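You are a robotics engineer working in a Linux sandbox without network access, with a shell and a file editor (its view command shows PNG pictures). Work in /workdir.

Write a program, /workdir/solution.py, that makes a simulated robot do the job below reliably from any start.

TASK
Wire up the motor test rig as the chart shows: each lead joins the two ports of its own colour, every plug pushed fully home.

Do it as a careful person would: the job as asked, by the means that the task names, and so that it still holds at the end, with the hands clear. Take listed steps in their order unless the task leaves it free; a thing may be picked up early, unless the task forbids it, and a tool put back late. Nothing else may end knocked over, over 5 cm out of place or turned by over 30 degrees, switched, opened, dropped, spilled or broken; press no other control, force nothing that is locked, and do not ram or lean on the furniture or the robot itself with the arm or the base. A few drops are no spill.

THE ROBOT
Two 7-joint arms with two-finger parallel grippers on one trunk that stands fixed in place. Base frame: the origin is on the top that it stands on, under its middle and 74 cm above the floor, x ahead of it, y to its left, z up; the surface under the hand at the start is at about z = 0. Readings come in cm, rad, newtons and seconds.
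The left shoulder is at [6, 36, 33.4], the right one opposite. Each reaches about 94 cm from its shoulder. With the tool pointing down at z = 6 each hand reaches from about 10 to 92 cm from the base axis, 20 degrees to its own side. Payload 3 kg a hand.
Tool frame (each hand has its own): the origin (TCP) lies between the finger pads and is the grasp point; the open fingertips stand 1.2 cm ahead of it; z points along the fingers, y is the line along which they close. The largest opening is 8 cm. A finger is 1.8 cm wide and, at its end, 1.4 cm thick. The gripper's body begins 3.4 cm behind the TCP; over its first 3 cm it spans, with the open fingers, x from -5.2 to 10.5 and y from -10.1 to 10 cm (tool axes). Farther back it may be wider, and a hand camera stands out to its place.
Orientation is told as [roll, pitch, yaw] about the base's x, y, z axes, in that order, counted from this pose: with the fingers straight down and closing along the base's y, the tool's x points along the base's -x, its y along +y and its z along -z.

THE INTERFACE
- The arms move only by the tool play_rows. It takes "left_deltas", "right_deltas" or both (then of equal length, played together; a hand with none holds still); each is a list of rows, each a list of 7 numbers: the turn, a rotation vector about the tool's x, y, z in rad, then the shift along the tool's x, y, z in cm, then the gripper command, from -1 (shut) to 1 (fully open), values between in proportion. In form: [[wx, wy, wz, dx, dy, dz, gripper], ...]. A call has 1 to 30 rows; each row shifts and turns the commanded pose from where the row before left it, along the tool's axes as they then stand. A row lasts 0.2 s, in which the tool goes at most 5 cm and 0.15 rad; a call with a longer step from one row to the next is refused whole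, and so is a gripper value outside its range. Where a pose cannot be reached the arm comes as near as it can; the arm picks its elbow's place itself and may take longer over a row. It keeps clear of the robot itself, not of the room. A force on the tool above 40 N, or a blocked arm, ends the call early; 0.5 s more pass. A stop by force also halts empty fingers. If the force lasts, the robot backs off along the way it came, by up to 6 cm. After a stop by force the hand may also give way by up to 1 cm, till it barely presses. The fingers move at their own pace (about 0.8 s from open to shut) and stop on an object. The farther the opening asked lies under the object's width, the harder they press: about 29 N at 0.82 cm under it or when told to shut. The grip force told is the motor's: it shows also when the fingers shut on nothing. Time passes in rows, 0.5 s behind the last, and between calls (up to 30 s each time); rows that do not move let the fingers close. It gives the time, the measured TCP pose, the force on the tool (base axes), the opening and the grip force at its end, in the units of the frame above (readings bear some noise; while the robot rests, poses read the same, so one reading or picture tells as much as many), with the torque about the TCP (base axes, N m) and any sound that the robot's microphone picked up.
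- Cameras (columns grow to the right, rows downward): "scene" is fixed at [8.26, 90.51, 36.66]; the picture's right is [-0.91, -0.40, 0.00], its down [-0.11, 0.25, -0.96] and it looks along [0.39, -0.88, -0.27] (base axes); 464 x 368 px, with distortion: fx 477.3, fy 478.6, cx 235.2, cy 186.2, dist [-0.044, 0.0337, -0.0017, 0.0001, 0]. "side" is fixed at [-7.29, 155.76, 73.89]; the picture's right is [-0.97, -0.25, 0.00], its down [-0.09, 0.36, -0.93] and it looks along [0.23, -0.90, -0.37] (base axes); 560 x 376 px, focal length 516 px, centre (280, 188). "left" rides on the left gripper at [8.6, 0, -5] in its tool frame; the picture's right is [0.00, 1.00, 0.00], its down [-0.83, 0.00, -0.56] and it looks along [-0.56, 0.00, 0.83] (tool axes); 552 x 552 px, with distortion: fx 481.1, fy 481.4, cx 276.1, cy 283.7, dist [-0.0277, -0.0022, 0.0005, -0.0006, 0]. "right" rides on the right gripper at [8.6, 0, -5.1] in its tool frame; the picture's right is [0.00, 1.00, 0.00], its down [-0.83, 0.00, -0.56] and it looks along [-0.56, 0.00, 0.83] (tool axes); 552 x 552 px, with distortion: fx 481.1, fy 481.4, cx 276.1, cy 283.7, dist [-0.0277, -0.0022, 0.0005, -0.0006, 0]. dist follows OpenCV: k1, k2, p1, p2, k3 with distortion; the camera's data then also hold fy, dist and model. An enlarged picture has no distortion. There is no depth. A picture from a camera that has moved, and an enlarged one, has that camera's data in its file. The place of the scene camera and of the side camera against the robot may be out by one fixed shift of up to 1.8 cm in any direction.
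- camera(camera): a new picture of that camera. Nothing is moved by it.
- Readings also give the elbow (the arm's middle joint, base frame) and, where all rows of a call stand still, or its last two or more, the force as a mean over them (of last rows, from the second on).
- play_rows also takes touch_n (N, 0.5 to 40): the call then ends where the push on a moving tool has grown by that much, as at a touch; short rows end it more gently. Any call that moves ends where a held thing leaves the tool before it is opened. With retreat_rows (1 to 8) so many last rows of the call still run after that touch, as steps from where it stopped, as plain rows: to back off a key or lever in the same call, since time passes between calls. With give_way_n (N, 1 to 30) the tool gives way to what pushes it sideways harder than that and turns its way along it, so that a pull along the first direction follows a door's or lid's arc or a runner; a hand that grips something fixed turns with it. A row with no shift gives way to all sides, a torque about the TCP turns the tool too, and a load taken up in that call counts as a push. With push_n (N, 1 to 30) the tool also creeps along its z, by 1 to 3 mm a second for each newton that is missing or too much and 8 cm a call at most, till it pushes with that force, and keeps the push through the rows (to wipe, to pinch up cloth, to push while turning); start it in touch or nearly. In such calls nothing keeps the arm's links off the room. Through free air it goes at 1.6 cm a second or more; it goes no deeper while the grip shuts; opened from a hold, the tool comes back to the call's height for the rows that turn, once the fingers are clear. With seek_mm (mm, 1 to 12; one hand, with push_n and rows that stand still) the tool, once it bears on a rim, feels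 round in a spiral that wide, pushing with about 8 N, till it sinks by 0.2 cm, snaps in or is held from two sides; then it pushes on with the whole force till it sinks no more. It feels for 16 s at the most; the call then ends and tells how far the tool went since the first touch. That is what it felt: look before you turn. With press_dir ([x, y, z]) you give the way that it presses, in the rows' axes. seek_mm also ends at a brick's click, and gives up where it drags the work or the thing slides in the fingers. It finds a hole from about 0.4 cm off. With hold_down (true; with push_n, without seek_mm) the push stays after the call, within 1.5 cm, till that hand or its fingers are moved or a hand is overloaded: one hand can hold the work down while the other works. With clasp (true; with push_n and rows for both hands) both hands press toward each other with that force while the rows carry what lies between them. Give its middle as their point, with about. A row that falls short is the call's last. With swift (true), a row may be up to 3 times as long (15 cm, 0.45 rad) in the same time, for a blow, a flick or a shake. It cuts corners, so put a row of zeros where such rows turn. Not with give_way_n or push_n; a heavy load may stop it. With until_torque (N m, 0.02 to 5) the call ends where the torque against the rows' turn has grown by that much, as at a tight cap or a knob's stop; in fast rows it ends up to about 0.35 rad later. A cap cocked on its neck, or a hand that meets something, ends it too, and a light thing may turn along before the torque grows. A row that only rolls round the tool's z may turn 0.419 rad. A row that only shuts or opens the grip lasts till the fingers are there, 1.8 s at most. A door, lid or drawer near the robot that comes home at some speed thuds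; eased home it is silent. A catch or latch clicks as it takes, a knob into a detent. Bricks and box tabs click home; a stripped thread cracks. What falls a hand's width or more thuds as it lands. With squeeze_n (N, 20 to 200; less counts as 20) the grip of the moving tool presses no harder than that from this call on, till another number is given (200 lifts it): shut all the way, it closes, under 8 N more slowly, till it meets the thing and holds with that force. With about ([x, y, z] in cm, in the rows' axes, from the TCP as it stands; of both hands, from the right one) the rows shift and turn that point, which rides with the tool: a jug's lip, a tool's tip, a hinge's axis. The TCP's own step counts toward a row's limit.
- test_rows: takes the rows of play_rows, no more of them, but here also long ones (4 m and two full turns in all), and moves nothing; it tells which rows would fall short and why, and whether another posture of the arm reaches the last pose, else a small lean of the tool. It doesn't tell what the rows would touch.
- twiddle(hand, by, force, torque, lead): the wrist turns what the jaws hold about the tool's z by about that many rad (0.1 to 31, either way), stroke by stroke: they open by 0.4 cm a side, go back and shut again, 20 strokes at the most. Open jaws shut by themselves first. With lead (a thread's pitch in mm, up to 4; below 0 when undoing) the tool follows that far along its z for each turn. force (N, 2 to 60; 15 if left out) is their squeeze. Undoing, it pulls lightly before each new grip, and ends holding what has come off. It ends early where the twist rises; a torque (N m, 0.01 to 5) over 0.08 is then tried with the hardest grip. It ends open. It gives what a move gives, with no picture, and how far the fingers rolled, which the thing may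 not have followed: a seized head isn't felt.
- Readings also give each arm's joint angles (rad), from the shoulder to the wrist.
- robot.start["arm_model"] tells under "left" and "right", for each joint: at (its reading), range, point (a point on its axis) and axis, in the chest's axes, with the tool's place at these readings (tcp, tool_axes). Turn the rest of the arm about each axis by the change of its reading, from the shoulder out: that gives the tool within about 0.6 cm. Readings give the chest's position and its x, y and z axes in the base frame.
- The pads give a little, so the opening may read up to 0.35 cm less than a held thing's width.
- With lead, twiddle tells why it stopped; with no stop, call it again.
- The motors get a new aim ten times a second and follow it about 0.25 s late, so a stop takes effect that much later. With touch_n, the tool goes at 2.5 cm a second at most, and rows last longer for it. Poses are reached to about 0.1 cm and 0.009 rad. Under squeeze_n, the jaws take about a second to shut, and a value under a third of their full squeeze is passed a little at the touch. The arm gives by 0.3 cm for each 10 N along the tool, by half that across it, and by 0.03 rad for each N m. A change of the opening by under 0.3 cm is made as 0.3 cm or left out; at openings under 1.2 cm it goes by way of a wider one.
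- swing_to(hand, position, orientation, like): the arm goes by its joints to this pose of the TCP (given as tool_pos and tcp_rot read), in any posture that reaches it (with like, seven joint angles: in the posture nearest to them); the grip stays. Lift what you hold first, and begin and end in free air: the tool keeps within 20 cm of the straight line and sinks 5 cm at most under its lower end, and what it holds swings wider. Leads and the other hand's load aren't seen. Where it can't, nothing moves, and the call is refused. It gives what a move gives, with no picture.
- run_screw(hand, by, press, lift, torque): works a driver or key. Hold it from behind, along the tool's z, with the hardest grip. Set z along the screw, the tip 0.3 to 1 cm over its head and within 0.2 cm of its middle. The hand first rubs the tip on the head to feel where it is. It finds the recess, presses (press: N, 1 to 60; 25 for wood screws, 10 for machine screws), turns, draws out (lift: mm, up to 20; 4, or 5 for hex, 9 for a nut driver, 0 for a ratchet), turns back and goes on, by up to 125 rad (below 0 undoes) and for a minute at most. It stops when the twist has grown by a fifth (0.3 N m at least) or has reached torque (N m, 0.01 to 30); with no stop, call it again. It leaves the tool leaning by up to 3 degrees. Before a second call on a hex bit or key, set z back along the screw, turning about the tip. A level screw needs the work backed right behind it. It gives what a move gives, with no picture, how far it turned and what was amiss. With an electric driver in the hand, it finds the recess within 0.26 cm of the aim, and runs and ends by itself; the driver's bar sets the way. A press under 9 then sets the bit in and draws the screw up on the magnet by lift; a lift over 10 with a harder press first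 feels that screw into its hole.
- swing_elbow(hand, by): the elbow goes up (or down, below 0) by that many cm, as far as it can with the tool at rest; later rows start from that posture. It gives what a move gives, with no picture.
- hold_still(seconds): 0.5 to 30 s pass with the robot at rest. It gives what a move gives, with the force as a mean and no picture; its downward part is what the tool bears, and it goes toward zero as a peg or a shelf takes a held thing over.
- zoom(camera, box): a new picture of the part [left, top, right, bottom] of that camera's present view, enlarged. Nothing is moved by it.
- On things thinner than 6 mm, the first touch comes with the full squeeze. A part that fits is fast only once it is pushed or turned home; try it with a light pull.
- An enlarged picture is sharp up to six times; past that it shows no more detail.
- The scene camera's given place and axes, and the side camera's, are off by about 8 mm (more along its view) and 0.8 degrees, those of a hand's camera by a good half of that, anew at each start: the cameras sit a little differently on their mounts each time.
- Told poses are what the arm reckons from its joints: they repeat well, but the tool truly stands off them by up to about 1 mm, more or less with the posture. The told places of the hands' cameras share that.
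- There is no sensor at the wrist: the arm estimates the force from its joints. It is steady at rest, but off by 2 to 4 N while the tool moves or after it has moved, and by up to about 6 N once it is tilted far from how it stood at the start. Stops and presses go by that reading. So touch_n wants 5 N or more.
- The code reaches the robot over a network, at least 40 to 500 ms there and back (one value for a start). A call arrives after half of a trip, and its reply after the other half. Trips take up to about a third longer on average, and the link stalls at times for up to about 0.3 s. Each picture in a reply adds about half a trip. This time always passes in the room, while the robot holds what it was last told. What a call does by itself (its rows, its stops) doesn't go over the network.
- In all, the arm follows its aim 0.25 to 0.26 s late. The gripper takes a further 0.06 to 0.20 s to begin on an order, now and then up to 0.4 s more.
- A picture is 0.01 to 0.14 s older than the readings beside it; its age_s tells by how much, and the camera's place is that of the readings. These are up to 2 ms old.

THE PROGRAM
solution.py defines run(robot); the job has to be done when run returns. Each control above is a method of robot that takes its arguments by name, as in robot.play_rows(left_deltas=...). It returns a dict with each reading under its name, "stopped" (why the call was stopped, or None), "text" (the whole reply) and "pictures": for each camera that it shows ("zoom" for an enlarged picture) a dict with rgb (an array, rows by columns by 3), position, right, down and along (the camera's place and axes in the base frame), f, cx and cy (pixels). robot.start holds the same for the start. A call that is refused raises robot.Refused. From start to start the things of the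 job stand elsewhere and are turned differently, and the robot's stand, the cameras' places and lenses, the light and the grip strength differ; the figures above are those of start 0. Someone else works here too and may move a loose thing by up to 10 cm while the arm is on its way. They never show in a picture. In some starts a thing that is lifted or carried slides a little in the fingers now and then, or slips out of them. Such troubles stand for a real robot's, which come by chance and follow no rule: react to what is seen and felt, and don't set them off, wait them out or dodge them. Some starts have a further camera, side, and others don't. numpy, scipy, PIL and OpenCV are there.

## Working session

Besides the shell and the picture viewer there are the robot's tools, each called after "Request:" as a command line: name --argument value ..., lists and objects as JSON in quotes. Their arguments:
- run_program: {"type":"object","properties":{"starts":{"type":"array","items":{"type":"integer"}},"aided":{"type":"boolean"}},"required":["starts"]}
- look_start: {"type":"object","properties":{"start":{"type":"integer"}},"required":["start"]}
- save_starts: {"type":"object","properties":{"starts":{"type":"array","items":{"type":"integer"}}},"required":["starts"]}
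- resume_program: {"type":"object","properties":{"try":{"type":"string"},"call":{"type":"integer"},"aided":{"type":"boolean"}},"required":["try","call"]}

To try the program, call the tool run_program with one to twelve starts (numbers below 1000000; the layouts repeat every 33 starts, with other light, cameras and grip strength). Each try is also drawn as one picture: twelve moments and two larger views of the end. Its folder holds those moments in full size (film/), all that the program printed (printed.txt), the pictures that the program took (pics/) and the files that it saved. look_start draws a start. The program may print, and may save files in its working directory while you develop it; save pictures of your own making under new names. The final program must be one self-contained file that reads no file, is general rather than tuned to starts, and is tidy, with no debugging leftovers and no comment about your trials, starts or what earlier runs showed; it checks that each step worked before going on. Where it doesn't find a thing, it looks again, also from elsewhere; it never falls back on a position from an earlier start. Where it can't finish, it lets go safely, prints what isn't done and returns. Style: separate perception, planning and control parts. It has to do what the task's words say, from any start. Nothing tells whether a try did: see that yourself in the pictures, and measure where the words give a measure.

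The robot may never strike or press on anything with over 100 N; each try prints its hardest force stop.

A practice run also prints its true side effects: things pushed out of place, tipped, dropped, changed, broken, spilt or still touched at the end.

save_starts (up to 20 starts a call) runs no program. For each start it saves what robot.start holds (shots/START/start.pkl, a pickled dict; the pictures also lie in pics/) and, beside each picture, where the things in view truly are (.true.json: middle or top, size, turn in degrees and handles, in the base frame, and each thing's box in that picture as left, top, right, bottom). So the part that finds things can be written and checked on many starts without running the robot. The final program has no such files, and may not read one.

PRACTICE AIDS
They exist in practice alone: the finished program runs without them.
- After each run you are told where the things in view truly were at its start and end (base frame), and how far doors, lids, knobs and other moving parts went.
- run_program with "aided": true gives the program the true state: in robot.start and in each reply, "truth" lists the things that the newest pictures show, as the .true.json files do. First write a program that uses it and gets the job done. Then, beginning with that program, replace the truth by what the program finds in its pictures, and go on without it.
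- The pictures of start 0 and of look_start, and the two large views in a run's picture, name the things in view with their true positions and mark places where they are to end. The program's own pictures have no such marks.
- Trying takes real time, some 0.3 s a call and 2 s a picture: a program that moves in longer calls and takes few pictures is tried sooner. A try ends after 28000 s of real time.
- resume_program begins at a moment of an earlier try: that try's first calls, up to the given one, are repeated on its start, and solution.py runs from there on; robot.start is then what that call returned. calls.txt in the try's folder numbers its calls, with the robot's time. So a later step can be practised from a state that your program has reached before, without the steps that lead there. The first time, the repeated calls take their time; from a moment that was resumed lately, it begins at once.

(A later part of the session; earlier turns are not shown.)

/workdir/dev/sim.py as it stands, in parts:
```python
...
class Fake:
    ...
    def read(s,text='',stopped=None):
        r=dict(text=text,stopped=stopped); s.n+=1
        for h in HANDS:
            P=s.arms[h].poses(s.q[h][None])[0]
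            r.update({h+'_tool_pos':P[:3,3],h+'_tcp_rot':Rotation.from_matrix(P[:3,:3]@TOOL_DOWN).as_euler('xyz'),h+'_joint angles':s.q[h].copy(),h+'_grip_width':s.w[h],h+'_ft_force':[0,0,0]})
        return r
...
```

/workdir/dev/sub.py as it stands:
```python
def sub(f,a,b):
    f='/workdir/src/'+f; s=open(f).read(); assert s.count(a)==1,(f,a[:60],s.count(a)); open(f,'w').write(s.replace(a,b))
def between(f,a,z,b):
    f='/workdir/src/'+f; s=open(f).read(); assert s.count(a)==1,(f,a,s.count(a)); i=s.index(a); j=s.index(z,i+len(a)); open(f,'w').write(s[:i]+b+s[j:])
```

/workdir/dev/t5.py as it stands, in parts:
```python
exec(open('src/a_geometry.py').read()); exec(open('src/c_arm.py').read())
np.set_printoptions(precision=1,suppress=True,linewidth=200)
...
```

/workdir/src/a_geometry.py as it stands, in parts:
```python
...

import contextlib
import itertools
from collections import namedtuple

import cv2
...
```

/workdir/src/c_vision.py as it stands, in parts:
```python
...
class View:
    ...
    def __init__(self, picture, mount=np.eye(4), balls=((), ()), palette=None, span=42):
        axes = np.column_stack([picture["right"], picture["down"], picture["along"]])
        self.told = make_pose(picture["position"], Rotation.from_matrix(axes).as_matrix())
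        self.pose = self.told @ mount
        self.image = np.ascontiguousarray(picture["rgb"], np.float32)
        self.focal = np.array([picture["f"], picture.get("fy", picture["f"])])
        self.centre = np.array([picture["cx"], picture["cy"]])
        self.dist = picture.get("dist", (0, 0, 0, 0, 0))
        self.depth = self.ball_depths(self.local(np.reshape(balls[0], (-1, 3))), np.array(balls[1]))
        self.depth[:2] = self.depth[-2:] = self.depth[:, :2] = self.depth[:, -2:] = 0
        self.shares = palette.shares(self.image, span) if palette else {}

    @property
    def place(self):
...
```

```bash
cd /workdir; cat src/g_plans.py
```

```text
CAMERA = make_pose((8.6, 0, -5), np.column_stack([(0, 1, 0), unit((-0.83, 0, -0.56)), unit((-0.56, 0, 0.83))]))
STRAIGHT_DOWN = 34 * DEG        # the tool's pitch at which its camera looks straight down
HOVER = 5.0
ELBOW_ROOM = 35.0               # an upright tool cannot come nearer to its own shoulder
PICK_OPENING, PINCH_OPENING, TAKE_OPENING, RELEASE_OPENING = 2.0, 3.2, 4.0, 1.7
ROLLS = np.arange(-180, 180, 15) * DEG
GRIP_DEPTHS = (1.3, 0.72, 0.4)
TWIST_STEP = 7 * DEG
SLIDING = 0.5                   # how far a plug may slide in the fingers as it is pushed home
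FRONT_GRIP = 0.7                # how much of a plug's body lies between the pads that pick it up

# How far out from the port and how high over its seat the hand goes to lay the free plug down.
LAYING_WAY = ((21, 18), (17, 14), (9, 8), (0, HOVER))
BEARINGS = np.array([flat(angle) for angle in np.arange(0, 360, 10) * DEG])

# An errand brings a plug to a port. Either the lead's other plug is home at the anchor, or layings has
# each hand's cost of laying it down at each bearing from the port. curls has that of each bearing for the cable.
Errand = namedtuple("Errand", "shape port anchor_port anchor layings curls")
Pick = namedtuple("Pick", "cost hand way pose hover")
Insertion = namedtuple("Insertion", "cost roll pose hover")
Meeting = namedtuple("Meeting", "cost giving leaving taking hover roll curl outlet")


def cheapest(costs, count):
    """The indices of the lowest finite costs."""
    order = np.argsort(costs)[:count]
    return order[np.isfinite(costs[order])]


def viewing_pose(target, distance, yaw, pitch):
    pose = tool_pose((0, 0, 0), yaw, pitch)
    camera = pose @ CAMERA
    return shifted(pose, target - distance * camera[:3, 2] - camera[:3, 3])


def rest_pose(side):
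    return tool_pose((37, side * 37, 44), -side * 90 * DEG)


def slanted_poses(side, random, count=50000):
    """Random turns of a tool that points down and toward the other arm."""
    angles = random.uniform((0, 110 * DEG, -np.pi), (np.pi, 165 * DEG, np.pi), (count, 3)) * (-side, 1, 1)
    poses = np.tile(np.eye(4), (count, 1, 1))
    poses[:, :3, :3] = Rotation.from_euler("ZYZ", angles).as_matrix()
    return poses


def inline_hold(shape, depth):
    """A plug that points along the fingers, which reach so deep over its body."""
    return make_pose((0, 0, FINGERTIP + shape.shoulder - depth))


def hands_gap(links):
    """The gap between the hands for each pose of the taker in the giver's frame."""
    giver, taker = hand_balls(PICK_OPENING), hand_balls(TAKE_OPENING)
    return ball_gap(giver[None, :, :3], giver[:, 3], apply(links, taker[:, :3]), taker[:, 3], False)


def hand_links(hold, grip):
    """For each roll, where the taker is in the giver's frame as a plug passes from the hold to the grip,
    and the least gap between the hands as the one comes and the other goes."""
    links = hold @ np.array([turn("z", roll) for roll in ROLLS]) @ inverse(grip)
    stages = [backed(links, back) for back in (0, 2, 4)] + [shifted(links, back * UP) for back in (1.5, 3, HOVER)]
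    return links, np.min([hands_gap(stage) for stage in stages], 0)


def bearing_of(directions):
    """The index of the bearing that is nearest to each direction."""
    return (directions @ BEARINGS.T).argmax(-1)


def turning_cost(anchor):
    """The cost of each rad that an arm turns with a lead in its hand."""
    return 0.2 if anchor is None else 0.6


def laying_costs(layings, curl):
    """The cost of each bearing for the free plug if the cable tends to this side."""
    return layings + 4 * np.arccos(np.clip(BEARINGS @ unit(curl * (1, 1, 0)), -1, 1)) ** 2


class SlotSearch:
    """Where to try next for a slot that should take a blade at the mouth's pose, but may lie a little off."""

    def __init__(self, mouth):
        self.mouth = mouth
        self.offsets = grid((-0.48, -0.48), (0.49, 0.49), 0.04, 0).reshape(-1, 3)
        self.chances = (1 + (length(self.offsets) / 0.27) ** 2) ** -3

    def best(self):
        return self.mouth @ make_pose(self.offsets[self.chances.argmax()])

    def rule_out(self, plug):
        for pose, sureness in ((plug, 0.9), (self.best(), 0.3)):
            misses = (self.offsets - (inverse(self.mouth) @ pose)[:3, 3])[:, :2] / (0.09, 0.11)
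            self.chances *= 1 - sureness * np.exp(-length(misses) ** 4)


class Planner(Router):
    """Chooses grasps, meetings of the hands, and ways to the ports."""

    def __init__(self, start, room, floor):
        super().__init__(start, room)
        self.floor = floor
        self.mishaps = np.zeros((0, 3))
        self.laid = np.zeros((PORT_COUNT, len(BEARINGS)))       # the cost of laying a lead as it was laid before
        self.gripped = 0 * self.laid                            # and that of taking a plug as it was tried before
        self.slants = {hand: slanted_poses(arm.side, self.random) for hand, arm in self.arms.items()}
        self.rests = {hand: arm.postures(rest_pose(arm.side)[None])[0][0] for hand, arm in self.arms.items()}

    def note_mishap(self, place):
        self.mishaps = np.vstack([self.mishaps, place])

    def note_laying(self, port, out):
        self.laid[port] += 3 * np.maximum(BEARINGS @ out, 0) ** 8

    def note_grip(self, port, across):
        self.gripped[port] += 5 * (BEARINGS @ across) ** 4

    @contextlib.contextmanager
    def venture(self, place):
        """Note the place if what is done there fails."""
        try:
            yield
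        except Trouble:
            self.note_mishap(place)
            raise

    def dislike(self, places, reach=4):
        """The cost of trying again where a step has failed."""
        gaps = length((places[..., None, :] - self.mishaps)[..., :2])
        return 3 * np.maximum(1 - gaps / reach, 0).sum(-1)

    def crampedness(self, hand, places, allowance=0):
        """By how much the places lie too near the hand's shoulder."""
        return np.maximum(ELBOW_ROOM - allowance - length((places - self.arms[hand].points[0])[..., :2]), 0)

    def approaches(self, hand, poses, opening, back=0.0, near=None, pull=0.15):
        """For each pose: the posture there, the posture drawn back from it, and their cost."""
        arm = self.arms[hand]
        joints, cost = arm.postures(poses, near, pull)
        hover, reached = arm.follow(joints, backed(poses, back))
        room = np.minimum(self.room_clearance(hand, joints, opening, False), self.room_clearance(hand, hover, opening))
        cost = cost + arm.strain(hover) + 0.3 * np.maximum(2 - room, 0)
        return joints, hover, np.where(reached & (room > 0.3), cost, np.inf)

    def clear_of_partner(self, hand, joints, opening, partner=None):
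        partner = self.rests[other(hand)] if partner is None else partner
        return self.arm_clearance(hand, joints, opening, partner[None], 8) > 2.5

    def follows(self, hand, joints, poses, margin=0.2):
        """The postures in which the arm passes through the poses, as far as it freely can."""
        arm, postures = self.arms[hand], [joints]
        least = np.minimum(np.minimum(LEAST_MARGINS, margin), arm.margins(joints) - 0.02)
        for pose in poses:
            joints, reached = arm.follow(postures[-1][None], pose)
            if not reached[0] or (arm.margins(joints) < least).any():
                break
            postures.append(joints[0])
        postures = np.array(postures)
        free = (self.room_clearance(hand, postures, 1, False) > 0.3) & self.clear_of_partner(hand, postures, 1)
        return postures[1:][np.cumprod(free[1:]) > 0]

    def lift(self, hand, joints, pose, load, toward=np.zeros(3)):
        """Where to lift a plug to from the pose: the share of the wanted way that the arm can go,
        the tool's pose there, and its posture."""
        end = apply(pose @ load.hold, (0, 0, -load.shape.end))
        if load.anchor is None:
            way = toward + max(Load.HANG + 0.5 - end[2], 0) * UP
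        else:
            way = 3 * unit(load.anchor - end) * (1, 1, 0) + max(9 - end[2], 0) * UP
        first = shifted(pose, min(way[2], 3) * UP)
        best = (0, first, joints)
        for aside in [np.zeros(3)] + [r * length(way) * flat(a * DEG) for r in (0.2, 0.4) for a in range(0, 360, 45)]:
            poses = [first, *straight(first, shifted(pose, way + aside), 2.5)]
            postures = self.follows(hand, joints, poses)
            share = len(postures) / len(poses) - 0.01 * length(aside)
            if share > best[0]:
                best = (share, poses[len(postures) - 1], postures[-1])
            if len(postures) == len(poses):
                break
        return best

    def withdrawals(self, hand, joints, pose, outlet):
        """Ways for fingers that have just left a plug to get clear of all cables: each an opening,
        a step aside, and the poses of a rise till a cable that hung on them would be taut.

        A cable may lie on the top of a pad, so on the first they open wide and step back from the outlet."""
        first = [(opening, -outlet * aside, 0) for opening in (5.5, 3.5, RELEASE_OPENING) for aside in (3, 1.5, 0)]
        others = [(RELEASE_OPENING, 0, 0), (3.5, 3 if outlet > 0 else -3, 0), (3.5, 0, 3), (3.5, 0, -3), (3.5, 3, 0)]
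        for options in [first] + [[option] for option in others]:
            for opening, *aside in options:
                corner = pose @ make_pose((*aside, 0))
                step = straight(pose, corner, 1.1)
                rise = self.longest_rise(hand, joints, step)
                free = len(rise) > 10 and self.finger_clearance(np.vstack([step, rise]), opening).min() > 0.1
                if free or (opening, *aside) == first[-1]:
                    yield opening, step, rise
                    break

    def longest_rise(self, hand, joints, step):
        """Poses that draw the fingers back after the step; where the wrist needs that, the tool turns as it goes."""
        rises = []
        for twist in np.array((0, 30, -30, 60, -60)) * DEG:
            poses = straight(step[-1], backed(step[-1], 16) @ turn("z", twist), 0.55)
            rises.append(poses[:max(len(self.follows(hand, joints, [*step, *poses], 0.1)) - len(step), 4)])
            if len(rises[-1]) == len(poses):
                break
        return max(rises, key=len)

    def retreat(self, hand, state):
        """The tool's pose a few cm back or up from where it is, where the arm has the most room."""
        (joints, opening), partner = state[hand], state[other(hand)]
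        arm = self.arms[hand]
        pose = arm.poses(joints[None])[0]
        poses = np.array([shifted(backed(pose, back), up * UP) for back, up in ((4, 0), (3, 3), (0, 4), (0, 0))])
        postures, reached = arm.follow(np.tile(joints, (len(poses), 1)), poses)
        room = np.minimum(self.room_clearance(hand, postures, opening),
                          self.arm_clearance(hand, postures, opening, partner[0][None], partner[1]))
        room[-1] = min(room[-1], 0.5)
        return poses[np.argmax(np.where(reached & (arm.margins(postures).min(1) > 0.05), room, -np.inf))]

    def headroom(self, pose, load):
        """How far the hand and its plug can go straight down."""
        drops = np.arange(0, pose[2, 3], 0.5)
        room = self.load_clearance(np.array([shifted(pose, -drop * UP) for drop in drops]), load, 6)
        return drops[max(np.cumprod(room > 0.5).sum() - 1, 0)]

    def load_clearance(self, poses, load, opening=1.1):
        return np.minimum(self.hand_clearance(self.room.distance, poses, opening),
                          self.room.distance((poses @ load.hold)[:, :3, 3]))

    def finger_clearance(self, poses, opening):
        balls = finger_balls(opening)
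        return (self.room.distance(apply(poses, balls[:, :3])) - balls[:, 3]).min(-1)

    # --- picking up --------------------------------------------------------------------------------

    def lowered(self, pose, opening, bites, play):
        """The tool over a thing at the pose's place, with some play left to the room and the fingertips
        past that place by the greater of the bites, or at least by the lesser; or None."""
        poses = np.array([backed(pose, FINGERTIP - past) for past in np.arange(*bites, -0.04)])
        free = np.minimum(self.finger_clearance(poses, opening), self.finger_clearance(poses, 1.1)) > play
        return poses[free.argmax()] if free.any() else None

    def front_grasp(self, shape, plug, flip, lean, bank, play=0.1):
        """The tool's pose that has the pads on the plug's front end. It is square to the plug but for
        the lean, which is over 0 toward the cable, and banks about it to keep a finger over an edge."""
        pitch = -np.cos(flip) * (lean + np.arcsin(plug[2, 2]))
        place = apply(plug, (0, 0, -shape.pin - FRONT_GRIP / 2))
        pose = tilted(tool_pose(place, np.arctan2(plug[1, 2], plug[0, 2]) + flip, pitch), bank * plug[:3, 2])
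        pose = pose @ make_pose((-np.cos(flip) * (PAD - FRONT_GRIP) / 2, 0, 0))
        return self.lowered(pose, PICK_OPENING, (0.6, -0.05), play)

    def clutter(self, tools, opening):
        """The cost of what lies under the open fingers: cables give way, but plugs do not."""
        strip = grid((-1, opening / 2 + 0.05), (1.01, opening / 2 + 1.5), 0.2, FINGERTIP).reshape(-1, 3)
        points = apply(tools, np.vstack([strip, strip * (1, -1, 1)]))
        leads, plugs = (self.floor.sample(points, cover).mean(-1) for cover in self.floor.cover())
        return np.where(plugs < 0.15, 20 * leads + 80 * plugs, np.inf)

    def reachable(self, grasps, opening, back=HOVER):
        """Picks from (cost, way, pose) of grasps, the best first. Places of repeated failures are left out."""
        poses = np.array([pose for *_, pose in grasps]).reshape(-1, 4, 4)
        dislikes = self.dislike(poses[:, :3, 3])
        fit = (dislikes < 4.5) & (self.hand_clearance(self.room.distance, poses, opening) > 0)
        for far in np.arange(0.7, back, 0.7):
            fit &= self.finger_clearance(backed(poses, far), opening) > 0
        loops = np.maximum(-self.hand_clearance(self.room.loop_distance, poses, opening), 0)
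        costs = np.where(fit, dislikes + self.clutter(poses, opening) + 0.4 * loops, np.inf)
        grasps = ranked((cost + more, way, pose) for (cost, way, pose), more in zip(grasps, costs))[:200]
        picks = []
        for hand in HANDS if grasps else ():
            poses = np.array([pose for *_, pose in grasps])
            joints, hover, strain = self.approaches(hand, poses, opening, back)
            strain += 15 * np.maximum(np.abs(joints[:, 0]) - 1.3, 0)
            strain[~self.clear_of_partner(hand, joints, opening)] = np.inf
            picks += [Pick(cost + more, hand, way, pose, posture)
                      for (cost, way, pose), posture, more in zip(grasps, hover, strain)]
        return ranked(picks)

    def picks(self, shape, plug):
        """The grasps by the plug's front end that leave room for the other hand, the best first."""
< truncated lines 284-385 >
...           insertions = self.insertions(hand, errand, grip, ROLLS, play=0.2)
            if insertions:
                options.append((shallowness ** 2 - np.sqrt(len(insertions)), grip, insertions))
        return ranked(options)[0][1:] if options else None

    def entries(self, errand, load, tool, favoured):
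        """Ways to bring a plug over its port, each as shifts from the tool's pose at the seat.

        They come straight down and, to push away a cable that may lie there, from the side by turns."""
        shape, mouth = errand.shape, self.room.port(errand.port) + 2 * UP
        last = (shape.pin + 0.4) * UP

        def free(shifts):
            poses = np.array([shifted(tool, by) for by in shifts])
            plug = self.room.distance(shape.points(poses @ load.hold, 0, shape.pin + 0.3, shape.shoulder - 0.5))
            return ((plug > (0.1, 0.7, 0.7)).all()
                    and (self.hand_clearance(self.room.distance, poses, 2 * shape.radius) > 0.2).all())

        options = []
        for side in BEARINGS[::3]:
            for rise, past in itertools.product((0, 0.3, 0.8, 1.7), (1.2, 0.6, 0)):
                low = (shape.pin + 0.14 + rise) * UP
                if free(low + np.arange(-past, 3.1, 0.3)[:, None] * side):
                    cost = 1.5 * rise - past - side @ favoured - 0.4 * min(self.room.loop_distance(mouth + 3 * side), 2)
                    options.append((cost, side, [3 * side + HOVER * UP, 3 * side + low, low - past * side, low, last]))
                    break
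        while True:
            yield [last]
            if options:
                (_, tried, shifts), *rest = ranked(options)
                options = [(cost + 3 * max(side @ tried, 0) ** 2, side, more) for cost, side, more in rest]
                yield shifts

    def twisting(self, hand, joints, tool, tip):
        """Small turns, in the tool's axes, that twist an upright plug to and fro as far as there is room."""
        pivot, reaches = make_pose(apply(tool, tip)), []
        for step in (TWIST_STEP, -TWIST_STEP):
            poses = np.array([pivot @ turn("z", count * step) @ inverse(pivot) @ tool for count in range(4)])
            room = self.hand_clearance(self.room.distance, poses, 1.1)
            poses = poses[np.cumprod(room > min(room[0] - 0.1, 0.1)) > 0]
            reaches.append(max(len(self.follows(hand, joints, poses[1:])), 1))
        return np.outer(np.repeat((1, -1, 1), (reaches[0], sum(reaches), reaches[1])), TWIST_STEP * tool[2, :3])

    def standing_grasps(self, shape, port):
        """(cost, hand, grip, insertion) of the ways to take a plug in its port, the best first."""
        errand, options, cable = Errand(shape, port, *[None] * 4), [], self.room.seated.pop(port)
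        for hand in HANDS:
            grip, insertions = self.takers_grip(hand, errand) or (None, ())
            options += [(way.cost + 4 * abs(way.pose[:3, 1] @ cable) + self.gripped[port, bearing_of(way.pose[:3, 1])],
                         hand, grip, way) for way in insertions]
        self.room.seated[port] = cable
        return ranked(options)

    # --- handing over ------------------------------------------------------------------------------

    def meetings(self, giver, joints, load, errand, grip, insertions, tries=80):
        """The ways to pass a plug on from the giver in this posture, the best first.

        The taker comes along the plug from behind, with the cable hanging out between its fingers."""
        taker, pull = other(giver), turning_cost(load.anchor)
        now = self.arms[giver].poses(joints[None])[0]
        cost, gives, takes, rolls, cables = self.meeting_poses(giver, load, grip, (now @ load.hold)[:3, 3])
        outlets = np.sign(np.sum(takes[:, :3, 0] * cables, 1))
        curls = ((gives[:, :3, :3] @ load.curl)[:, None] @ takes[:, :3, :3])[:, 0]
        curls = unit(curls + 0.4 * outlets[:, None] * (1, 0, 0))
        onward = np.array([np.where(np.abs(np.sin(rolls - way.roll)) * load.shape.keyed < 0.01, way.cost, np.inf)
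                           + errand.curls[taker][bearing_of(curls @ way.pose[:3, :3].T)]
                           + pull * angle_between(takes, way.pose) for way in insertions])
        cost += (outlets > 0) * (4 if load.shape.keyed else 2)          # there the cable may hang before the camera
        guess = cost + onward.min(0) + pull * angle_between(gives, now)
        best = cheapest(guess, 20 * tries)
        for poses, opening in ((gives[best], PICK_OPENING), (takes[best], TAKE_OPENING)):
            room = self.hand_clearance(self.room.distance, poses, opening)
            loops = self.hand_clearance(self.room.loop_distance, poses, opening)
            tightness = np.where(room > 0.5, 0.3 * np.maximum(2 - room, 0) + 0.5 * np.maximum(-loops, 0), np.inf)
            cost[best] += tightness
            guess[best] += tightness
        best = best[cheapest(guess[best] + self.random.uniform(0, 1, len(best)), tries)]
        if not len(best):
            return []
        ways = [insertions[i] for i in onward[:, best].argmin(0)]
        giving, leaving, giving_cost = self.approaches(giver, gives[best], PICK_OPENING, HOVER, joints, pull)
        goals = np.array([way.hover for way in ways])
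        taking, hover, taking_cost = self.approaches(taker, takes[best], TAKE_OPENING, HOVER, goals, pull)
        taking_cost += self.winding(taker, taking, goals, curls[best], errand.anchor)
        giving_cost += self.winding(giver, joints, giving, -load.hold[:3, 2], errand.anchor)
        cost = cost[best] + giving_cost + taking_cost + [
            way.cost + errand.curls[taker][bearing_of(way.pose[:3, :3] @ curl)] for way, curl in zip(ways, curls[best])]
        cost[self.arm_clearance(taker, taking, TAKE_OPENING, giving, PICK_OPENING, False) < 0.3] = np.inf
        return ranked(map(Meeting, cost, giving, leaving, taking, hover, rolls[best], curls[best], outlets[best]))

    def can_leave(self, giver, meeting):
        """Whether the giver will find a way back from the meeting."""
        state = {giver: (meeting.leaving, PICK_OPENING + 1), other(giver): (meeting.taking, 1.1)}
        return self.route(giver, state, self.rests[giver]) is not None

    def can_take(self, giving, taking):
        """Whether the taker can come to its pose without touching the room or the giver at its own."""
        poses = np.array([backed(taking, back) for back in (0, 2, 4)])
        return min(hands_gap(inverse(giving) @ poses).min(),
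                   self.hand_clearance(self.room.distance, poses, TAKE_OPENING).min()) > 0

    def meeting_poses(self, giver, load, grip, near):
        """Random meetings in which the hands form a V: their cost, the giver's and the taker's poses,
        the taker's roll about the plug, and which way the cable hangs."""
        side = self.arms[giver].side
        links, gaps = hand_links(load.hold, grip)
        choice = self.random.choice(np.flatnonzero(gaps >= min(gaps.max(), 0.8)), len(self.slants[giver]))
        gives = self.slants[giver]
        pointing = (gives[:, :3, :3] @ links[choice, :3, 2:3])[..., 0]
        fit = (pointing[:, 2] < -0.3) & (side * pointing[:, 1] > -0.1) & (gaps[choice] > 0.4)
        gives, choice = gives[fit], choice[fit]
        plugs = gives @ load.hold
        cost, ends, cables = self.meeting_places(load, plugs[:, :3, 2], near)
        gives = shifted(gives, ends - apply(plugs, (0, 0, -load.shape.end)))
        takes = gives @ links[choice]
        askew = np.abs(np.sum(unit(np.cross(plugs[:, :3, 2], cables)) * takes[:, :3, 0], 1))
        cost += 2 * askew + side * (gives[:, 1, 2] - takes[:, 1, 2]) + 0.6 * np.maximum(2 - gaps[choice], 0)
        fit = np.isfinite(cost) & (askew < 0.6)
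        return cost[fit], gives[fit], takes[fit], ROLLS[choice[fit]], cables[fit]

    def meeting_places(self, load, axes, near):
        """Random places for the ends of plugs that point along the axes: their cost, the places,
        and which way the cable hangs."""
        if load.anchor is None:
            ends = self.random.uniform((18, -28, Load.HANG), (42, 28, Load.HANG + 4), axes.shape)
            cables = np.tile(-UP, (len(axes), 1))
            cost = 0.4 * np.maximum(7 - self.room.rig_distance(ends * (1, 1, 0)), 0)
        else:
            ends = load.anchor + self.random.uniform((-14, -14, 6), (14, 14, 17), axes.shape)
            cables = unit(unit(load.anchor + 3 * UP - ends) - 0.5 * UP)
            span = length(ends - 2 * axes - load.anchor - 5 * UP)
            cost = np.where(span < 14, 0.15 * np.abs(span - 11), np.inf)
        doubling = np.maximum(np.sum(axes * cables, 1) - 0.45, 0) + np.maximum(-axes[:, 2] - 0.55, 0)
        return cost + 0.08 * length(ends - near) + 5 * doubling, ends, cables

    # --- laying the free end down ------------------------------------------------------------------

    def awkwardness(self, colour, places, yaws):
        """How hard a plug would be to take that lay at each place and pointed along its yaw."""
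        heights = self.room.floor_height(places)
        tools = np.array([tool_pose(place + 1.5 * flat(yaw) + (height + 1.9) * UP, yaw)
                          for place, yaw, height in zip(places, yaws, heights)])
        rooms = [self.hand_clearance(self.room.distance, tools @ turn("z", flip), PICK_OPENING) for flip in (0, np.pi)]
        return (8 * (np.max(rooms, 0) < 0.3) + 1 * (np.min(rooms, 0) < 0.3) + 2 * heights + self.dislike(places)
                + 6 * self.floor.sample(places, self.floor.crowding(colour))
                + 0.5 * np.maximum(2 - self.room.loop_distance(places + 3 * UP), 0))

    def layings(self, shape, port):
        """For each bearing from the port, the cost of laying the lead's free plug down there.
        The plug comes to rest some way off that bearing, so the neighbouring ones count too."""
        foot, yaws = self.room.port(port) * (1, 1, 0), np.arctan2(BEARINGS[:, 1], BEARINGS[:, 0])
        costs = np.mean([self.awkwardness(shape.colour, foot + far * BEARINGS, yaws) for far in (9, 11, 13, 15)], 0)
        weights = np.maximum(BEARINGS @ BEARINGS.T - np.cos(45 * DEG), 0)
        track = foot + np.arange(10, 25)[:, None, None] * BEARINGS
        crowding = self.floor.sample(track, self.floor.crowding(shape.colour)).mean(0)
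        costs = weights @ costs / weights.sum(1) + 2 * crowding
        return np.where(self.room.distance(track + 1.5 * UP).min(0) > 0.9, costs + self.laid[port], np.inf)

    def lay_downs(self, hand, errand, insertions, curl):
        """Ways to the port that draw the lead's free plug over a bare patch till it lies there, the best
        first. Each is its first posture, its poses, and the insertion that it leads to."""
        options, tries = [], np.zeros(len(BEARINGS))
        for way in insertions:
            costs = laying_costs(errand.layings[hand], way.pose[:3, :3] @ curl)
            options += [(way.cost + cost - costs.min(), bearing, way) for bearing, cost in enumerate(costs)]
        for _, bearing, way in ranked(options):
            out, tries[bearing] = BEARINGS[bearing], tries[bearing] + 1
            for lean in np.array((0, 20, 40)) * DEG if tries[bearing] < 6 else ():
                poses = [shifted(tilted(way.pose, np.cross(out, UP) * lean * far / 21), far * out + z * UP)
                         for far, z in LAYING_WAY]
                backward = chained(poses[::-1], 4)
                postures = self.follows(hand, way.hover, backward)
                if len(postures) == len(backward):
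                    yield postures[-1], poses, way
                    break

    def bare_patches(self, colour, near):
        """Where a loose lead may be laid: the cost, the place of its held part, and the way it is drawn there."""
        places, yaws = grid((8, -36), (48, 37), 2, 0), np.arange(0, 360, 45) * DEG
        costs = np.mean([self.awkwardness(colour, places.reshape(-1, 3), np.full(places[..., 0].size, yaw))
                         for yaw in yaws[::2]], 0).reshape(places.shape[:2])
        costs = np.float32(costs + 0.3 * np.maximum(18 - places[..., 0], 0))
        patches = []
        for place, yaw in itertools.product(places[1:-1:2, 1:-1:2].reshape(-1, 3), yaws):
            strip = place + apply(turn("z", yaw), grid((-18, -4), (4.1, 4.1), 2, 0).reshape(-1, 3))
            cells = (strip - places[0, 0])[:, 1::-1] / 2
            if (cells >= 0).all() and (cells <= np.array(costs.shape[::-1]) - 1).all():
                cost = 2 * lookup(costs, cells).mean() + self.dislike(place - 9 * flat(yaw), 14)
                patches.append((cost + 0.06 * length(place - near), place, flat(yaw)))
        return ranked(patches)

    def patches_around(self, load, near):
        """The same for a plug whose lead is plugged in at its other end."""
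        outs = np.tile(BEARINGS, (4, 1))
        places = load.anchor * (1, 1, 0) + np.repeat((10, 12, 14, 16), len(BEARINGS))[:, None] * outs
        yaws = np.arctan2(outs[:, 1], outs[:, 0])
        costs = np.mean([self.awkwardness(load.shape.colour, places + off, yaws) for off in ring(2.5, 6)], 0)
        free = np.min([self.room.distance(places + far * outs + 1.5 * UP) for far in (-2, 0, 2)], 0) > 0.9
        return ranked(zip(np.where(free, costs + 0.15 * length(places - near), np.inf), places, outs))

    def set_downs(self, hand, joints, load):
        """Ways to put a held lead on the table, the best first: each its first posture and its poses."""
        near = self.arms[hand].poses(joints[None])[0, :3, 3] * (1, 1, 0)
        tail = load.curl if load.hold[2, 2] > 0.7 else -load.hold[:3, 2]
        if load.anchor is None:
            patches, run, drop = self.bare_patches(load.shape.colour, near), 16, Load.HANG
        else:
            patches, run, drop = self.patches_around(load, near), 2, 6
        patches = [(cost + 0.5 * self.crampedness(hand, place - np.outer((0, run), out)).max(), place, out)
                   for cost, place, out in patches]
        for _, place, out in ranked(patches)[:40]:
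            height = self.room.floor_height(place) + max(FINGERTIP, load.hold[2, 3]) + 0.5
            poses = np.array([tool_pose(height * UP, yaw) for yaw in np.arange(0, 360, 30) * DEG])
            poses = shifted(poses, place - load.shape.centre(poses @ load.hold) * (1, 1, 0))
            low, _, cost = self.approaches(hand, poses, 6, HOVER, joints, turning_cost(load.anchor))
            cost += self.winding(hand, joints, low, tail, load.anchor) - 2 * (poses @ load.hold)[:, :3, 2] @ out
            for _, posture, pose in ranked(zip(cost, low, poses))[:3]:
                way = [shifted(pose, drop * UP - run * out), shifted(pose, 2 * UP - out), pose]
                backward = chained(way[::-1], 4)
                postures = self.follows(hand, posture, backward)
                if len(postures) == len(backward) and self.load_clearance(chained(way, 0.5), load).min() > 0.2:
                    yield postures[-1], way
                    break
```

```bash
cd /workdir; python3 - <<'E'
exec(open('dev/sub.py').read())
sub('a_geometry.py','import contextlib\nimport itertools\n','import contextlib\nimport functools\nimport itertools\n')
sub('c_vision.py','''        self.shares = palette.shares(self.image, span) if palette else {}

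''','''        self.palette, self.span = palette, span

    @functools.cached_property
    def shares(self):
        return self.palette.shares(self.image, self.span)

''')
E
cat dev/x_dev.py | cut -c1-220; cat dev/x_res.py | head -n 40 | cut -c1-200; cat src/e_arm.py
```

```text
import pickle,time,traceback,functools
np.set_printoptions(precision=2,suppress=True,linewidth=200)
class Dev:
    F=None; n=0; robot=None; fits=[]; job=None; truth=None; depth=0; quiet=False; states=[]; joints=False
def note(*a): print(*a,file=Dev.F); Dev.F.flush()
class Spy:
    def __init__(s,r): s.r=r; s.start=r.start; s.Refused=r.Refused
    def __getattr__(s,name):
        def f(**k):
            Dev.n+=1
            try: r=getattr(s.r,name)(**k)
            except s.Refused as e: note(f'   #{Dev.n} {name} REFUSED',str(e)[:300],np.round(k.get('like',0),2)); raise
            if 'truth' in r and r['truth']: Dev.truth=r['truth']
            if 'stopped' in r and 'left_tool_pos' in r:
                h=k.get('hand') or ('left' if 'left_deltas' in k else 'right')
                extra=[l for l in r['text'].splitlines() if l.startswith('heard') or 'short' in l or 'slid' in l]
                o={a:b for a,b in k.items() if a not in('hand','left_deltas','right_deltas','position','orientation','like','press_dir','about')}
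                if not Dev.quiet or r['stopped']: note(f'   #{Dev.n} t{r["t"]:.0f} {name[:4]} {h[0]}',np.array(r[h+'_tool_pos']),np.round(np.array(r[h+'_tcp_rot'])/DEG).astype(int),'w',r[h+'_grip_width'],'F',np.array(r[h
            else: note(f'   #{Dev.n} {name}',k)
            return r
        return f
def brief(a):
    if isinstance(a,PlugShape): return a.colour
    if isinstance(a,Errand): return f'{a.shape.colour}>{a.port}'
    if isinstance(a,Load): return f'curl{a.curl}'
    if isinstance(a,(str,int,np.integer)): return str(a)
    return '.'
def trace(cls,name):
    f=getattr(cls,name)
    @functools.wraps(f)
    def g(self,*a,**k):
        note(f'> {name}',*map(brief,a),'cpu',round(time.process_time()))
        return f(self,*a,**k)
    setattr(cls,name,g)
def pack(v):
    ok,b=cv2.imencode('.jpg',v.image.astype(np.uint8)[:,:,::-1],[cv2.IMWRITE_JPEG_QUALITY,97,cv2.IMWRITE_JPEG_SAMPLING_FACTOR,cv2.IMWRITE_JPEG_SAMPLING_FACTOR_444])
    return dict(jpg=b,pose=v.pose,focal=v.focal,centre=v.centre,dist=v.dist,**v.dev)
_vi=View.__init__
def _vinit(s,picture,mount=np.eye(4),balls=((),()),palette=None,*a,**k):
    _vi(s,picture,mount,balls,palette,*a,**k); s.dev=dict(span=(a or (42,))[0],balls=balls,palette=palette and dict(vars(palette)),n=Dev.n,truth=Dev.truth,tools=Dev.job and {h:(Dev.job.hands.pose(h),Dev.job.hands.width(h
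View.__init__=_vinit
def logged(kind,views,shape,guess,pose,fit,**more):
    d=inverse(guess)@pose; c=apply(pose,(0,0,-shape.end/2))
    T=[t for t in (Dev.truth or []) if t['name']==shape.colour+' plug']
    t=min(T,key=lambda t:length(c-t['centre'])) if T else None
    held=kind in('hold','blade'); t=None if kind not in('rest','near') else t
    note('   fit',len(Dev.fits),kind,shape.colour,*(('tip',pose[:3,3],'tilt',np.round(pose[:2,2]/DEG),'abs',round((np.arctan2(pose[1,0],pose[0,0])/DEG+90)%180-90)) if held else (c,'slope',round(np.arcsin(pose[2,2])/DEG))
    Dev.fits.append(dict(kind=kind,views=[pack(v) for v in views],colour=shape.colour,guess=guess,pose=pose,fits=fit,n=Dev.n,**more))
def caller(): return traceback.extract_stack()[-3].name
_fit,_track,_rest,_blade=fit_plug,track_plug,locate_resting_plug,track_blade
def fit_plug(views,doubts,shape,guess,spread,*a):
    r=_fit(views,doubts,shape,guess,spread,*a)
    if caller()=='pick_up': logged('near',views,shape,guess,*r)
    return r
def track_plug(view,doubt,shape,hold,spread):
    r=_track(view,doubt,shape,hold,spread); logged('over' if caller()=='hand_over' else 'hold',[view],shape,hold,*r); return r
def locate_resting_plug(views,shape,guess,room):
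    r=_rest(views,shape,guess,room); logged('rest',views,shape,guess,*r); return r
def track_blade(V,shape,hold):
    r=_blade(V,shape,hold); logged('blade',V,shape,hold,*r); return r
_tap=Job.tap
def _ltap(s,hand,plug):
    Dev.quiet=True
    try: r=_tap(s,hand,plug)
    finally: Dev.quiet=False
    m=min((shifted(seated_pose(s.room.rig,p,PlugShape('white')),.92*UP) for p in (8,9)),key=lambda m:length((m-r)[:3,3])); d=inverse(m)@r; e=inverse(m)@plug
    note(f'   #{Dev.n} tap want',e[:2,3],'got',d[:3,3],'tw',round((np.arctan2(d[1,0],d[0,0])/DEG+90)%180-90),'F',np.round(s.hands.reading[hand+'_ft_force']),'snap'*s.hands.heard('snap')); return r
Job.tap=_ltap
_ld=Job.lay_down
def _lld(s,hand,errand,ways):
    w=_ld(s,hand,errand,ways); c=w.pose[:3,:3]@s.loads[hand].curl; note('   curl',round(np.arctan2(c[1],c[0])/DEG)%360); return w
Job.lay_down=_lld
_up=Planner.useful_picks
def _lup(s,errand,plug,curl):
    r=_up(s,errand,plug,curl)
    if not r:
        note('   no useful pick; picks:',len(s.picks(errand.shape,plug)),'state',len(Dev.states))
        Dev.states.append(dict(colour=errand.shape.colour,port=errand.port,anchor_port=errand.anchor_port,plug=plug,curl=curl,room=pickle.dumps(vars(s.room)),seen=s.floor.seen.astype(np.float16),shares={k:v.astype(np.flo
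    return r
Planner.useful_picks=_lup
for _n in [n for n in vars(Job) if n not in('__init__','go','go_to_any','rest','look_at','wired','errand','grasp','hover','take_up','let_go','tap','look_from_side','go_over_port','disc_offset','attempt','loose_plugs','lo
def snap(tag,point=None):
    J=Dev.job; R=J.hands.robot
    try:
        h=min(HANDS,key=lambda h:J.hands.pose(h)[2,3]); p=J.hands.pose(h)[:3,3]
        note('   SNAP',tag); R.camera(camera=h); R.camera(camera=other(h))
        v=View(R.start['pictures']['scene']); u=np.clip(v.project(p*(1,1,.6)),(70,70),(394,298)); R.zoom(camera='scene',box=[int(x) for x in np.r_[u-70,u+70]])
    except Exception as e: note('snap failed',e)
_rec=Job.recover
def _lrec(s):
    if any(np.abs(s.hands.joints(h)-s.planner.rests[h]).max()>.1 for h in HANDS): snap('recover')
    return _rec(s)
Job.recover=_lrec
_sd=Job.set_down
def _lsd(s,hand):
    had=hand in s.loads; c=had and s.loads[hand].shape.colour; r=_sd(s,hand)
    if had: note('   set down at',s.spots[c])
    return r
Job.set_down=_lsd
_do=Job.disc_offset
def _ldo(s,hand,place):
    r=_do(s,hand,place); note('   disc',r); return r
Job.disc_offset=_ldo
def dev_run(robot,body):
    Dev.F=open('log.txt','w')
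    try:
        Dev.job=Job(Spy(robot)); body(Dev.job)
    except Exception as e:
        traceback.print_exc(file=Dev.F); print('EXC',str(e)[:100])
    if Dev.job: pickle.dump((Dev.job.rigs,[pack(v) for v in getattr(Dev.job,'port_views',[])],dict(Dev.job.room.seated)),open('ports.pkl','wb'))
    pickle.dump(Dev.snaps,open('snaps.pkl','wb')); pickle.dump(Dev.zooms,open('zooms.pkl','wb'))
    pickle.dump(Dev.states,open('states.pkl','wb'))
    pickle.dump(Dev.fits,open('fits.pkl','wb')); Dev.F.close()

_ti=PortWatch.take_in; _me=PortWatch.measure
def _lme(s,views,*a):
    r=s.last=_me(s,views,*a)
    if len(views)>1: note('   joint',s.port,len(views),np.round(r,2))
    return r
PortWatch.measure=_lme
def _lti(s,view,rig):
    packed=pack(view); before,ag=s.signs,s.agreement; _ti(s,view,rig); fit=round(s.signs-before,1); s.open=s.signs<-2.4; c=apply(rig,PORT_PLACES[s.port]); T=[round(t['centre'][2]-c[2]-1.05,1) for t in Dev.truth or () if 
    w=s.agreement-ag; w=w if w>0 else -w/2
    Dev.zooms.append((s.port,dict(packed,rig=rig,who=caller(),rise=s.last[0],fit=fit,weight=w,open=s.open,true=T)))
    if not s.open: note('   port',s.port,np.round([s.last[0],fit,w],2),T)
PortWatch.take_in=_lti
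_print=print; Dev.msgs=[]
def print(*a,**k):
    if 'file' in k: return _print(*a,**k)
    m=' '.join(map(str,a)); note('TROUBLE',m); Dev.msgs.append(f'#{Dev.n} '+m.replace(' lead:',':').replace('the ','').replace('no plug can be taken where it lies','NG').split('; commanded')[0][:60])
_ic=Hands.is_caught
def _lic(s,hand):
    r=_ic(s,hand); note('   caught',r); return r
Hands.is_caught=_lic

Dev.snaps={}; Dev.zooms=[]
_cn=Job.connect
def _lcn(s,errand):
    Dev.snaps[Dev.n]=pickle.dumps(dict(rigs=s.rigs,ports=s.ports,spots=s.spots,room=vars(s.room),mounts=s.eyes.mounts,palettes={h:vars(p) for h,p in s.eyes.palettes.items()},mishaps=s.planner.mishaps,laid=s.planner.laid)
Job.connect=_lcn
def restore(job,blob):
    S=pickle.loads(blob); job.rigs,job.ports,job.spots=S['rigs'],S['ports'],S['spots']; vars(job.room).update(S['room']); job.eyes.mounts=S['mounts']; job.planner.mishaps=S['mishaps']; job.planner.laid=S['laid']
    for h,d in S['palettes'].items(): P=job.eyes.palettes[h]=Palette.__new__(Palette); vars(P).update(d)
    for h in HANDS: job.hands.opening[h]=min(8,job.hands.width(h))
_pl=Hands.play
def _lpl(s,hand,poses,**o):
    r=_pl(s,hand,poses,**o)
    if r and o.get('touch_n')==5:
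        note('   GUARD',(s.force(hand)@s.pose(hand)[:3,:3]).round(1)); Dev.msgs.append(f'#{Dev.n} G'); s.robot.camera(camera=hand)
    return r
Hands.play=_lpl
MODEL={'left': {'at': [-0.16424, -0.19181, 0.00349, 2.44625, 0.00087, 0.88837, -0.16144], 'range': [[-2.86234, 2.86234], [-1.72788, 1.72788], [-2.86234, 2.86234], [0.10472, 3.03687], [-2.86234, 2.8623
def resumed(robot):
    robot.start.setdefault('arm_model',MODEL); P=robot.start['pictures']=dict(robot.start.get('pictures') or {})
    for c in ('left','right'): P[c]=robot.camera(camera=c)['pictures'][c]
    for k,v in {'chest position': [0.01, 0.0, 33.41], 'chest axes': [[1.0, 0.0004, 0.0], [-0.0004, 1.0, 0.0], [0.0, 0.0, 1.0]]}.items(): robot.start.setdefault(k,v)
    return robot


# =============================================================================
# Planning: the arms, the room, and ways through it
# =============================================================================

def finger_balls(opening):
    """The fingers as balls (x, y, z, radius) in the tool frame."""
    y = opening / 2
    return np.array([ball for s in (-1, 1) for ball in (
        *[(x, s * (y + d), 0.85, 0.36) for x in (-0.56, 0.56) for d in (0.35, 1.05)],
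        (0, s * (y + 0.8), -0.3, 0.95), (0, s * (y + 1.3), -2.2, 1.3))])


FINGER_BALLS = len(finger_balls(0))
PALM_BALLS = np.array([*[(x, y, -4.2, 0.8) for x in (-1.25, 1.25) for y in np.linspace(-9.4, 9.4, 11)],
                       *[(0, y, -7.2, 3.1) for y in np.linspace(-7.2, 7.2, 7)],
                       *[(x, y, -9.0, 1.0) for x in (-1.6, 1.6) for y in (-9.3, 9.3)],
                       *[(-4.4, y, z, 0.85) for y in (-1.2, 1.2) for z in (-6.3, -8.5)],
                       (9.0, 0, -5.7, 1.8), (7.0, 0, -7.6, 0.8), (5.5, 0, -9.0, 0.8),
                       (0, 6.5, -13.5, 2.8), (0, 0, -13.0, 4.8), (0, 0, -18.0, 5.0), (0, 0, -23.5, 5.5)])
LEAST_MARGINS = np.array([0.2, 0.2, 0.2, 0.07, 0.25, 0.27, 0.27])       # how near each joint may come to its stops


def hand_balls(opening):
    return np.vstack([finger_balls(opening), PALM_BALLS])


def ball_gap(centres, radii, other_centres, other_radii, fingers=True):
    """The least gap between the balls of two hands or arms, with or without that between their fingers."""
    squares = ((centres ** 2).sum(-1)[:, :, None] + (other_centres ** 2).sum(-1)[:, None]
               - 2 * centres @ other_centres.swapaxes(1, 2))
    gaps = np.sqrt(np.maximum(squares, 0)) - radii[:, None] - other_radii
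    if not fingers:
        gaps[:, :FINGER_BALLS, :FINGER_BALLS] = np.inf
    return gaps.min((1, 2))


class Arm:
    """Kinematics of one arm, for many postures at once."""

    def __init__(self, start, hand):
        model = start["arm_model"][hand]
        chest = make_pose(start["chest position"], np.array(start["chest axes"]).T)
        self.side = 1 if hand == "left" else -1
        self.at = np.array(model["at"])
        self.points = apply(chest, model["point"])
        self.axes = unit(np.array(model["axis"]) @ chest[:3, :3].T)
        self.tool = chest @ make_pose(model["tcp"], Rotation.from_matrix(np.array(model["tool_axes"]).T).as_matrix())
        self.low, self.high = np.array(model["range"]).T
        self.skew = np.array([np.cross(np.eye(3), axis) for axis in self.axes])

    def frames(self, joints):
        """The tool's poses, and a point on each joint's axis with that axis."""
        change = (joints - self.at)[..., None, None]
        turns = np.eye(3) + np.sin(change) * self.skew + (1 - np.cos(change)) * (self.skew @ self.skew)
        axes, shift = np.tile(np.eye(3), (len(joints), 1, 1)), np.zeros((len(joints), 3))
        points, lines = [], []
        for i in range(7):
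            points.append(axes @ self.points[i] + shift)
            lines.append(axes @ self.axes[i])
            axes = axes @ turns[:, i]
            shift = points[-1] - axes @ self.points[i]
        poses = np.tile(np.eye(4), (len(joints), 1, 1))
        poses[:, :3, :3], poses[:, :3, 3] = axes @ self.tool[:3, :3], axes @ self.tool[:3, 3] + shift
        return poses, np.stack(points, 1), np.stack(lines, 1)

    def poses(self, joints):
        return self.frames(joints)[0]

    def margins(self, joints):
        return np.minimum(joints - self.low, self.high - joints)

    def step(self, joints, goals, ease=0.0, damping=1e-4, turning=1.0):
        """One least-squares step toward the goals; ease moves the elbow toward a restful posture."""
        poses, points, lines = self.frames(joints)
        jacobian = np.concatenate([np.cross(lines, poses[:, None, :3, 3] - points) / 100, turning * lines], 2)
        spin = Rotation.from_matrix(goals[..., :3, :3] @ poses[:, :3, :3].transpose(0, 2, 1)).as_rotvec()
        error = np.concatenate([(goals[..., :3, 3] - poses[:, :3, 3]) / 100, turning * spin], 1)
        wish = np.maximum(0.55 - (joints - self.low), 0) - np.maximum(0.55 - (self.high - joints), 0)
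        wish[:, 2] -= 0.12 * joints[:, 2]
        elbow = points[:, 3]
        outward = self.side * np.cross(lines[:, :3], elbow[:, None] - points[:, :3])[..., 1]
        wish[:, :3] += 0.003 * outward * (np.clip(self.side * elbow[:, 1:2], 20, 36) - self.side * elbow[:, 1:2])
        wish *= ease
        need = error - (wish[:, None] @ jacobian)[:, 0]
        gram = jacobian.transpose(0, 2, 1) @ jacobian + damping * np.eye(6)
        move = wish + (jacobian @ np.linalg.solve(gram, need[..., None]))[..., 0]
        return joints + move / np.maximum(1, np.abs(move).max(1, keepdims=True) / 0.6), length(error)

    def follow(self, joints, goals):
        """The postures that the arm takes by itself on a short way to the goals."""
        for _ in range(4):
            joints, error = self.step(joints, goals)
        return joints, error < 3e-3

    def strain(self, joints):
        """How awkward postures are; infinite where they will not do."""
        margins = self.margins(joints)
        elbow = self.frames(joints)[1][:, 3]
        cost = (np.maximum(1 - margins / 0.5, 0) ** 2).sum(1) + 0.2 * joints[:, 2] ** 2
        fit = (margins > LEAST_MARGINS).all(1)
        return np.where(fit & (elbow[:, 2] > 42) & (np.abs(elbow[:, 1] * self.side - 26) < 13), cost, np.inf)

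    def postures(self, goals, near=None, pull=0.15):
        """The best posture for each goal, and its cost: its strain, and pull for each rad away from near."""
        seeds = np.array([[0.5, 0.2, 0, 2.3, a, 0.8, b] for a in (-1.6, 0, 1.6) for b in (-2.8, -0.8, 1.2)])
        joints, targets = np.tile(seeds, (len(goals), 1)), np.repeat(goals, len(seeds), 0)
        for i in range(26):
            joints, error = self.step(joints, targets, ease=0.7 * (i < 22), damping=2e-3 if i < 18 else 1e-4)
            joints = np.clip(joints, self.low, self.high)
        cost = np.where(error < 2e-3, self.strain(joints), np.inf).reshape(len(goals), -1)
        joints = joints.reshape(len(goals), -1, 7)
        if near is not None:
            cost = cost + pull * length(joints - near[..., None, :])
        return joints[np.arange(len(goals)), cost.argmin(1)], cost.min(1)

    def balls(self, joints, opening):
        """Centres and radii of balls that fill the arm, the hand first."""
        poses, points, lines = self.frames(joints)
        hand = hand_balls(opening)
        shoulder, upper, elbow, wrist = (points[:, i] for i in (0, 2, 3, 4))
        along, across = -self.side * lines[:, 4], lines[:, 5]
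        links = [(wrist, 5.5), (wrist + 8 * across, 5.5), (wrist - 9 * along + 8 * across, 4.0),
                 (wrist - 17 * along + 6 * across, 4.5), (wrist - 25 * along + across, 6.0),
                 (wrist - 33 * along, 6.5), (elbow - 5 * lines[:, 3], 6.5), (elbow + 5 * lines[:, 3], 6.5),
                 (0.25 * shoulder + 0.75 * upper, 7.0)]
        centres = np.concatenate([apply(poses, hand[:, :3]), np.stack([c for c, _ in links], 1)], 1)
        return centres, np.r_[hand[:, 3], [r for _, r in links]]
```

Request:
run_program --starts '[175]' --aided true

```text
start 175: the program ran to its end; ended at 749 s after 372 calls; force stops 0; side effects: none; picture: runs/098_start175/film.png
truly, at the start (base frame, cm): red lead middle [38.2, 34.6, 0.3]; red plug middle [40.5, 27.0, 0.6], turned -144.0 degrees; red plug middle [44.2, 29.4, 0.6], turned -145.0 degrees; black lead middle [19.1, 22.2, 0.3]; black plug middle [19.7, 14.2, 0.6], turned -158.0 degrees; black plug middle [23.8, 15.7, 0.6], turned -158.0 degrees; blue lead middle [42.5, -26.6, 0.3]; blue plug middle [40.7, -18.8, 0.6], turned 180.0 degrees; blue plug middle [45.1, -19.0, 0.6], turned 179.0 degrees; yellow lead middle [34.0, -24.4, 0.3]; yellow plug middle [30.5, -17.3, 0.6], turned -168.0 degrees; yellow plug middle [34.8, -16.5, 0.6], turned -168.0 degrees; orange lead middle [13.9, -19.7, 0.3]; orange plug middle [14.5, -11.8, 0.6], turned 162.0 degrees; orange plug middle [18.6, -13.3, 0.6], turned 162.0 degrees; white lead middle [35.2, 27.8, 0.3]
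truly, at the end (base frame, cm): red lead middle [38.2, 34.6, 0.3]; red plug middle [40.5, 27.0, 0.6], turned -144.0 degrees; red plug middle [44.2, 29.4, 0.6], turned -145.0 degrees; black lead middle [19.1, 22.2, 0.3]; black plug middle [19.7, 14.2, 0.6], turned -158.0 degrees; black plug middle [23.8, 15.7, 0.6], turned -158.0 degrees; blue lead middle [43.1, -2.5, 10.3]; blue plug middle [40.5, -5.6, 3.7], turned -121.0 degrees; blue plug middle [40.5, 0.3, 3.7], turned 121.0 degrees; yellow lead middle [39.4, 0.1, 6.8]; yellow plug middle [37.7, -5.6, 3.7], turned 29.0 degrees; yellow plug middle [37.7, 0.3, 3.7], turned 136.0 degrees; orange lead middle [37.2, -0.4, 7.9]; orange plug middle [34.9, 0.3, 3.7], turned -120.0 degrees; orange plug middle [34.9, -5.6, 3.7], turned 179.0 degrees; white lead middle [35.2, 27.8, 0.3]
6 (218, 242)
```

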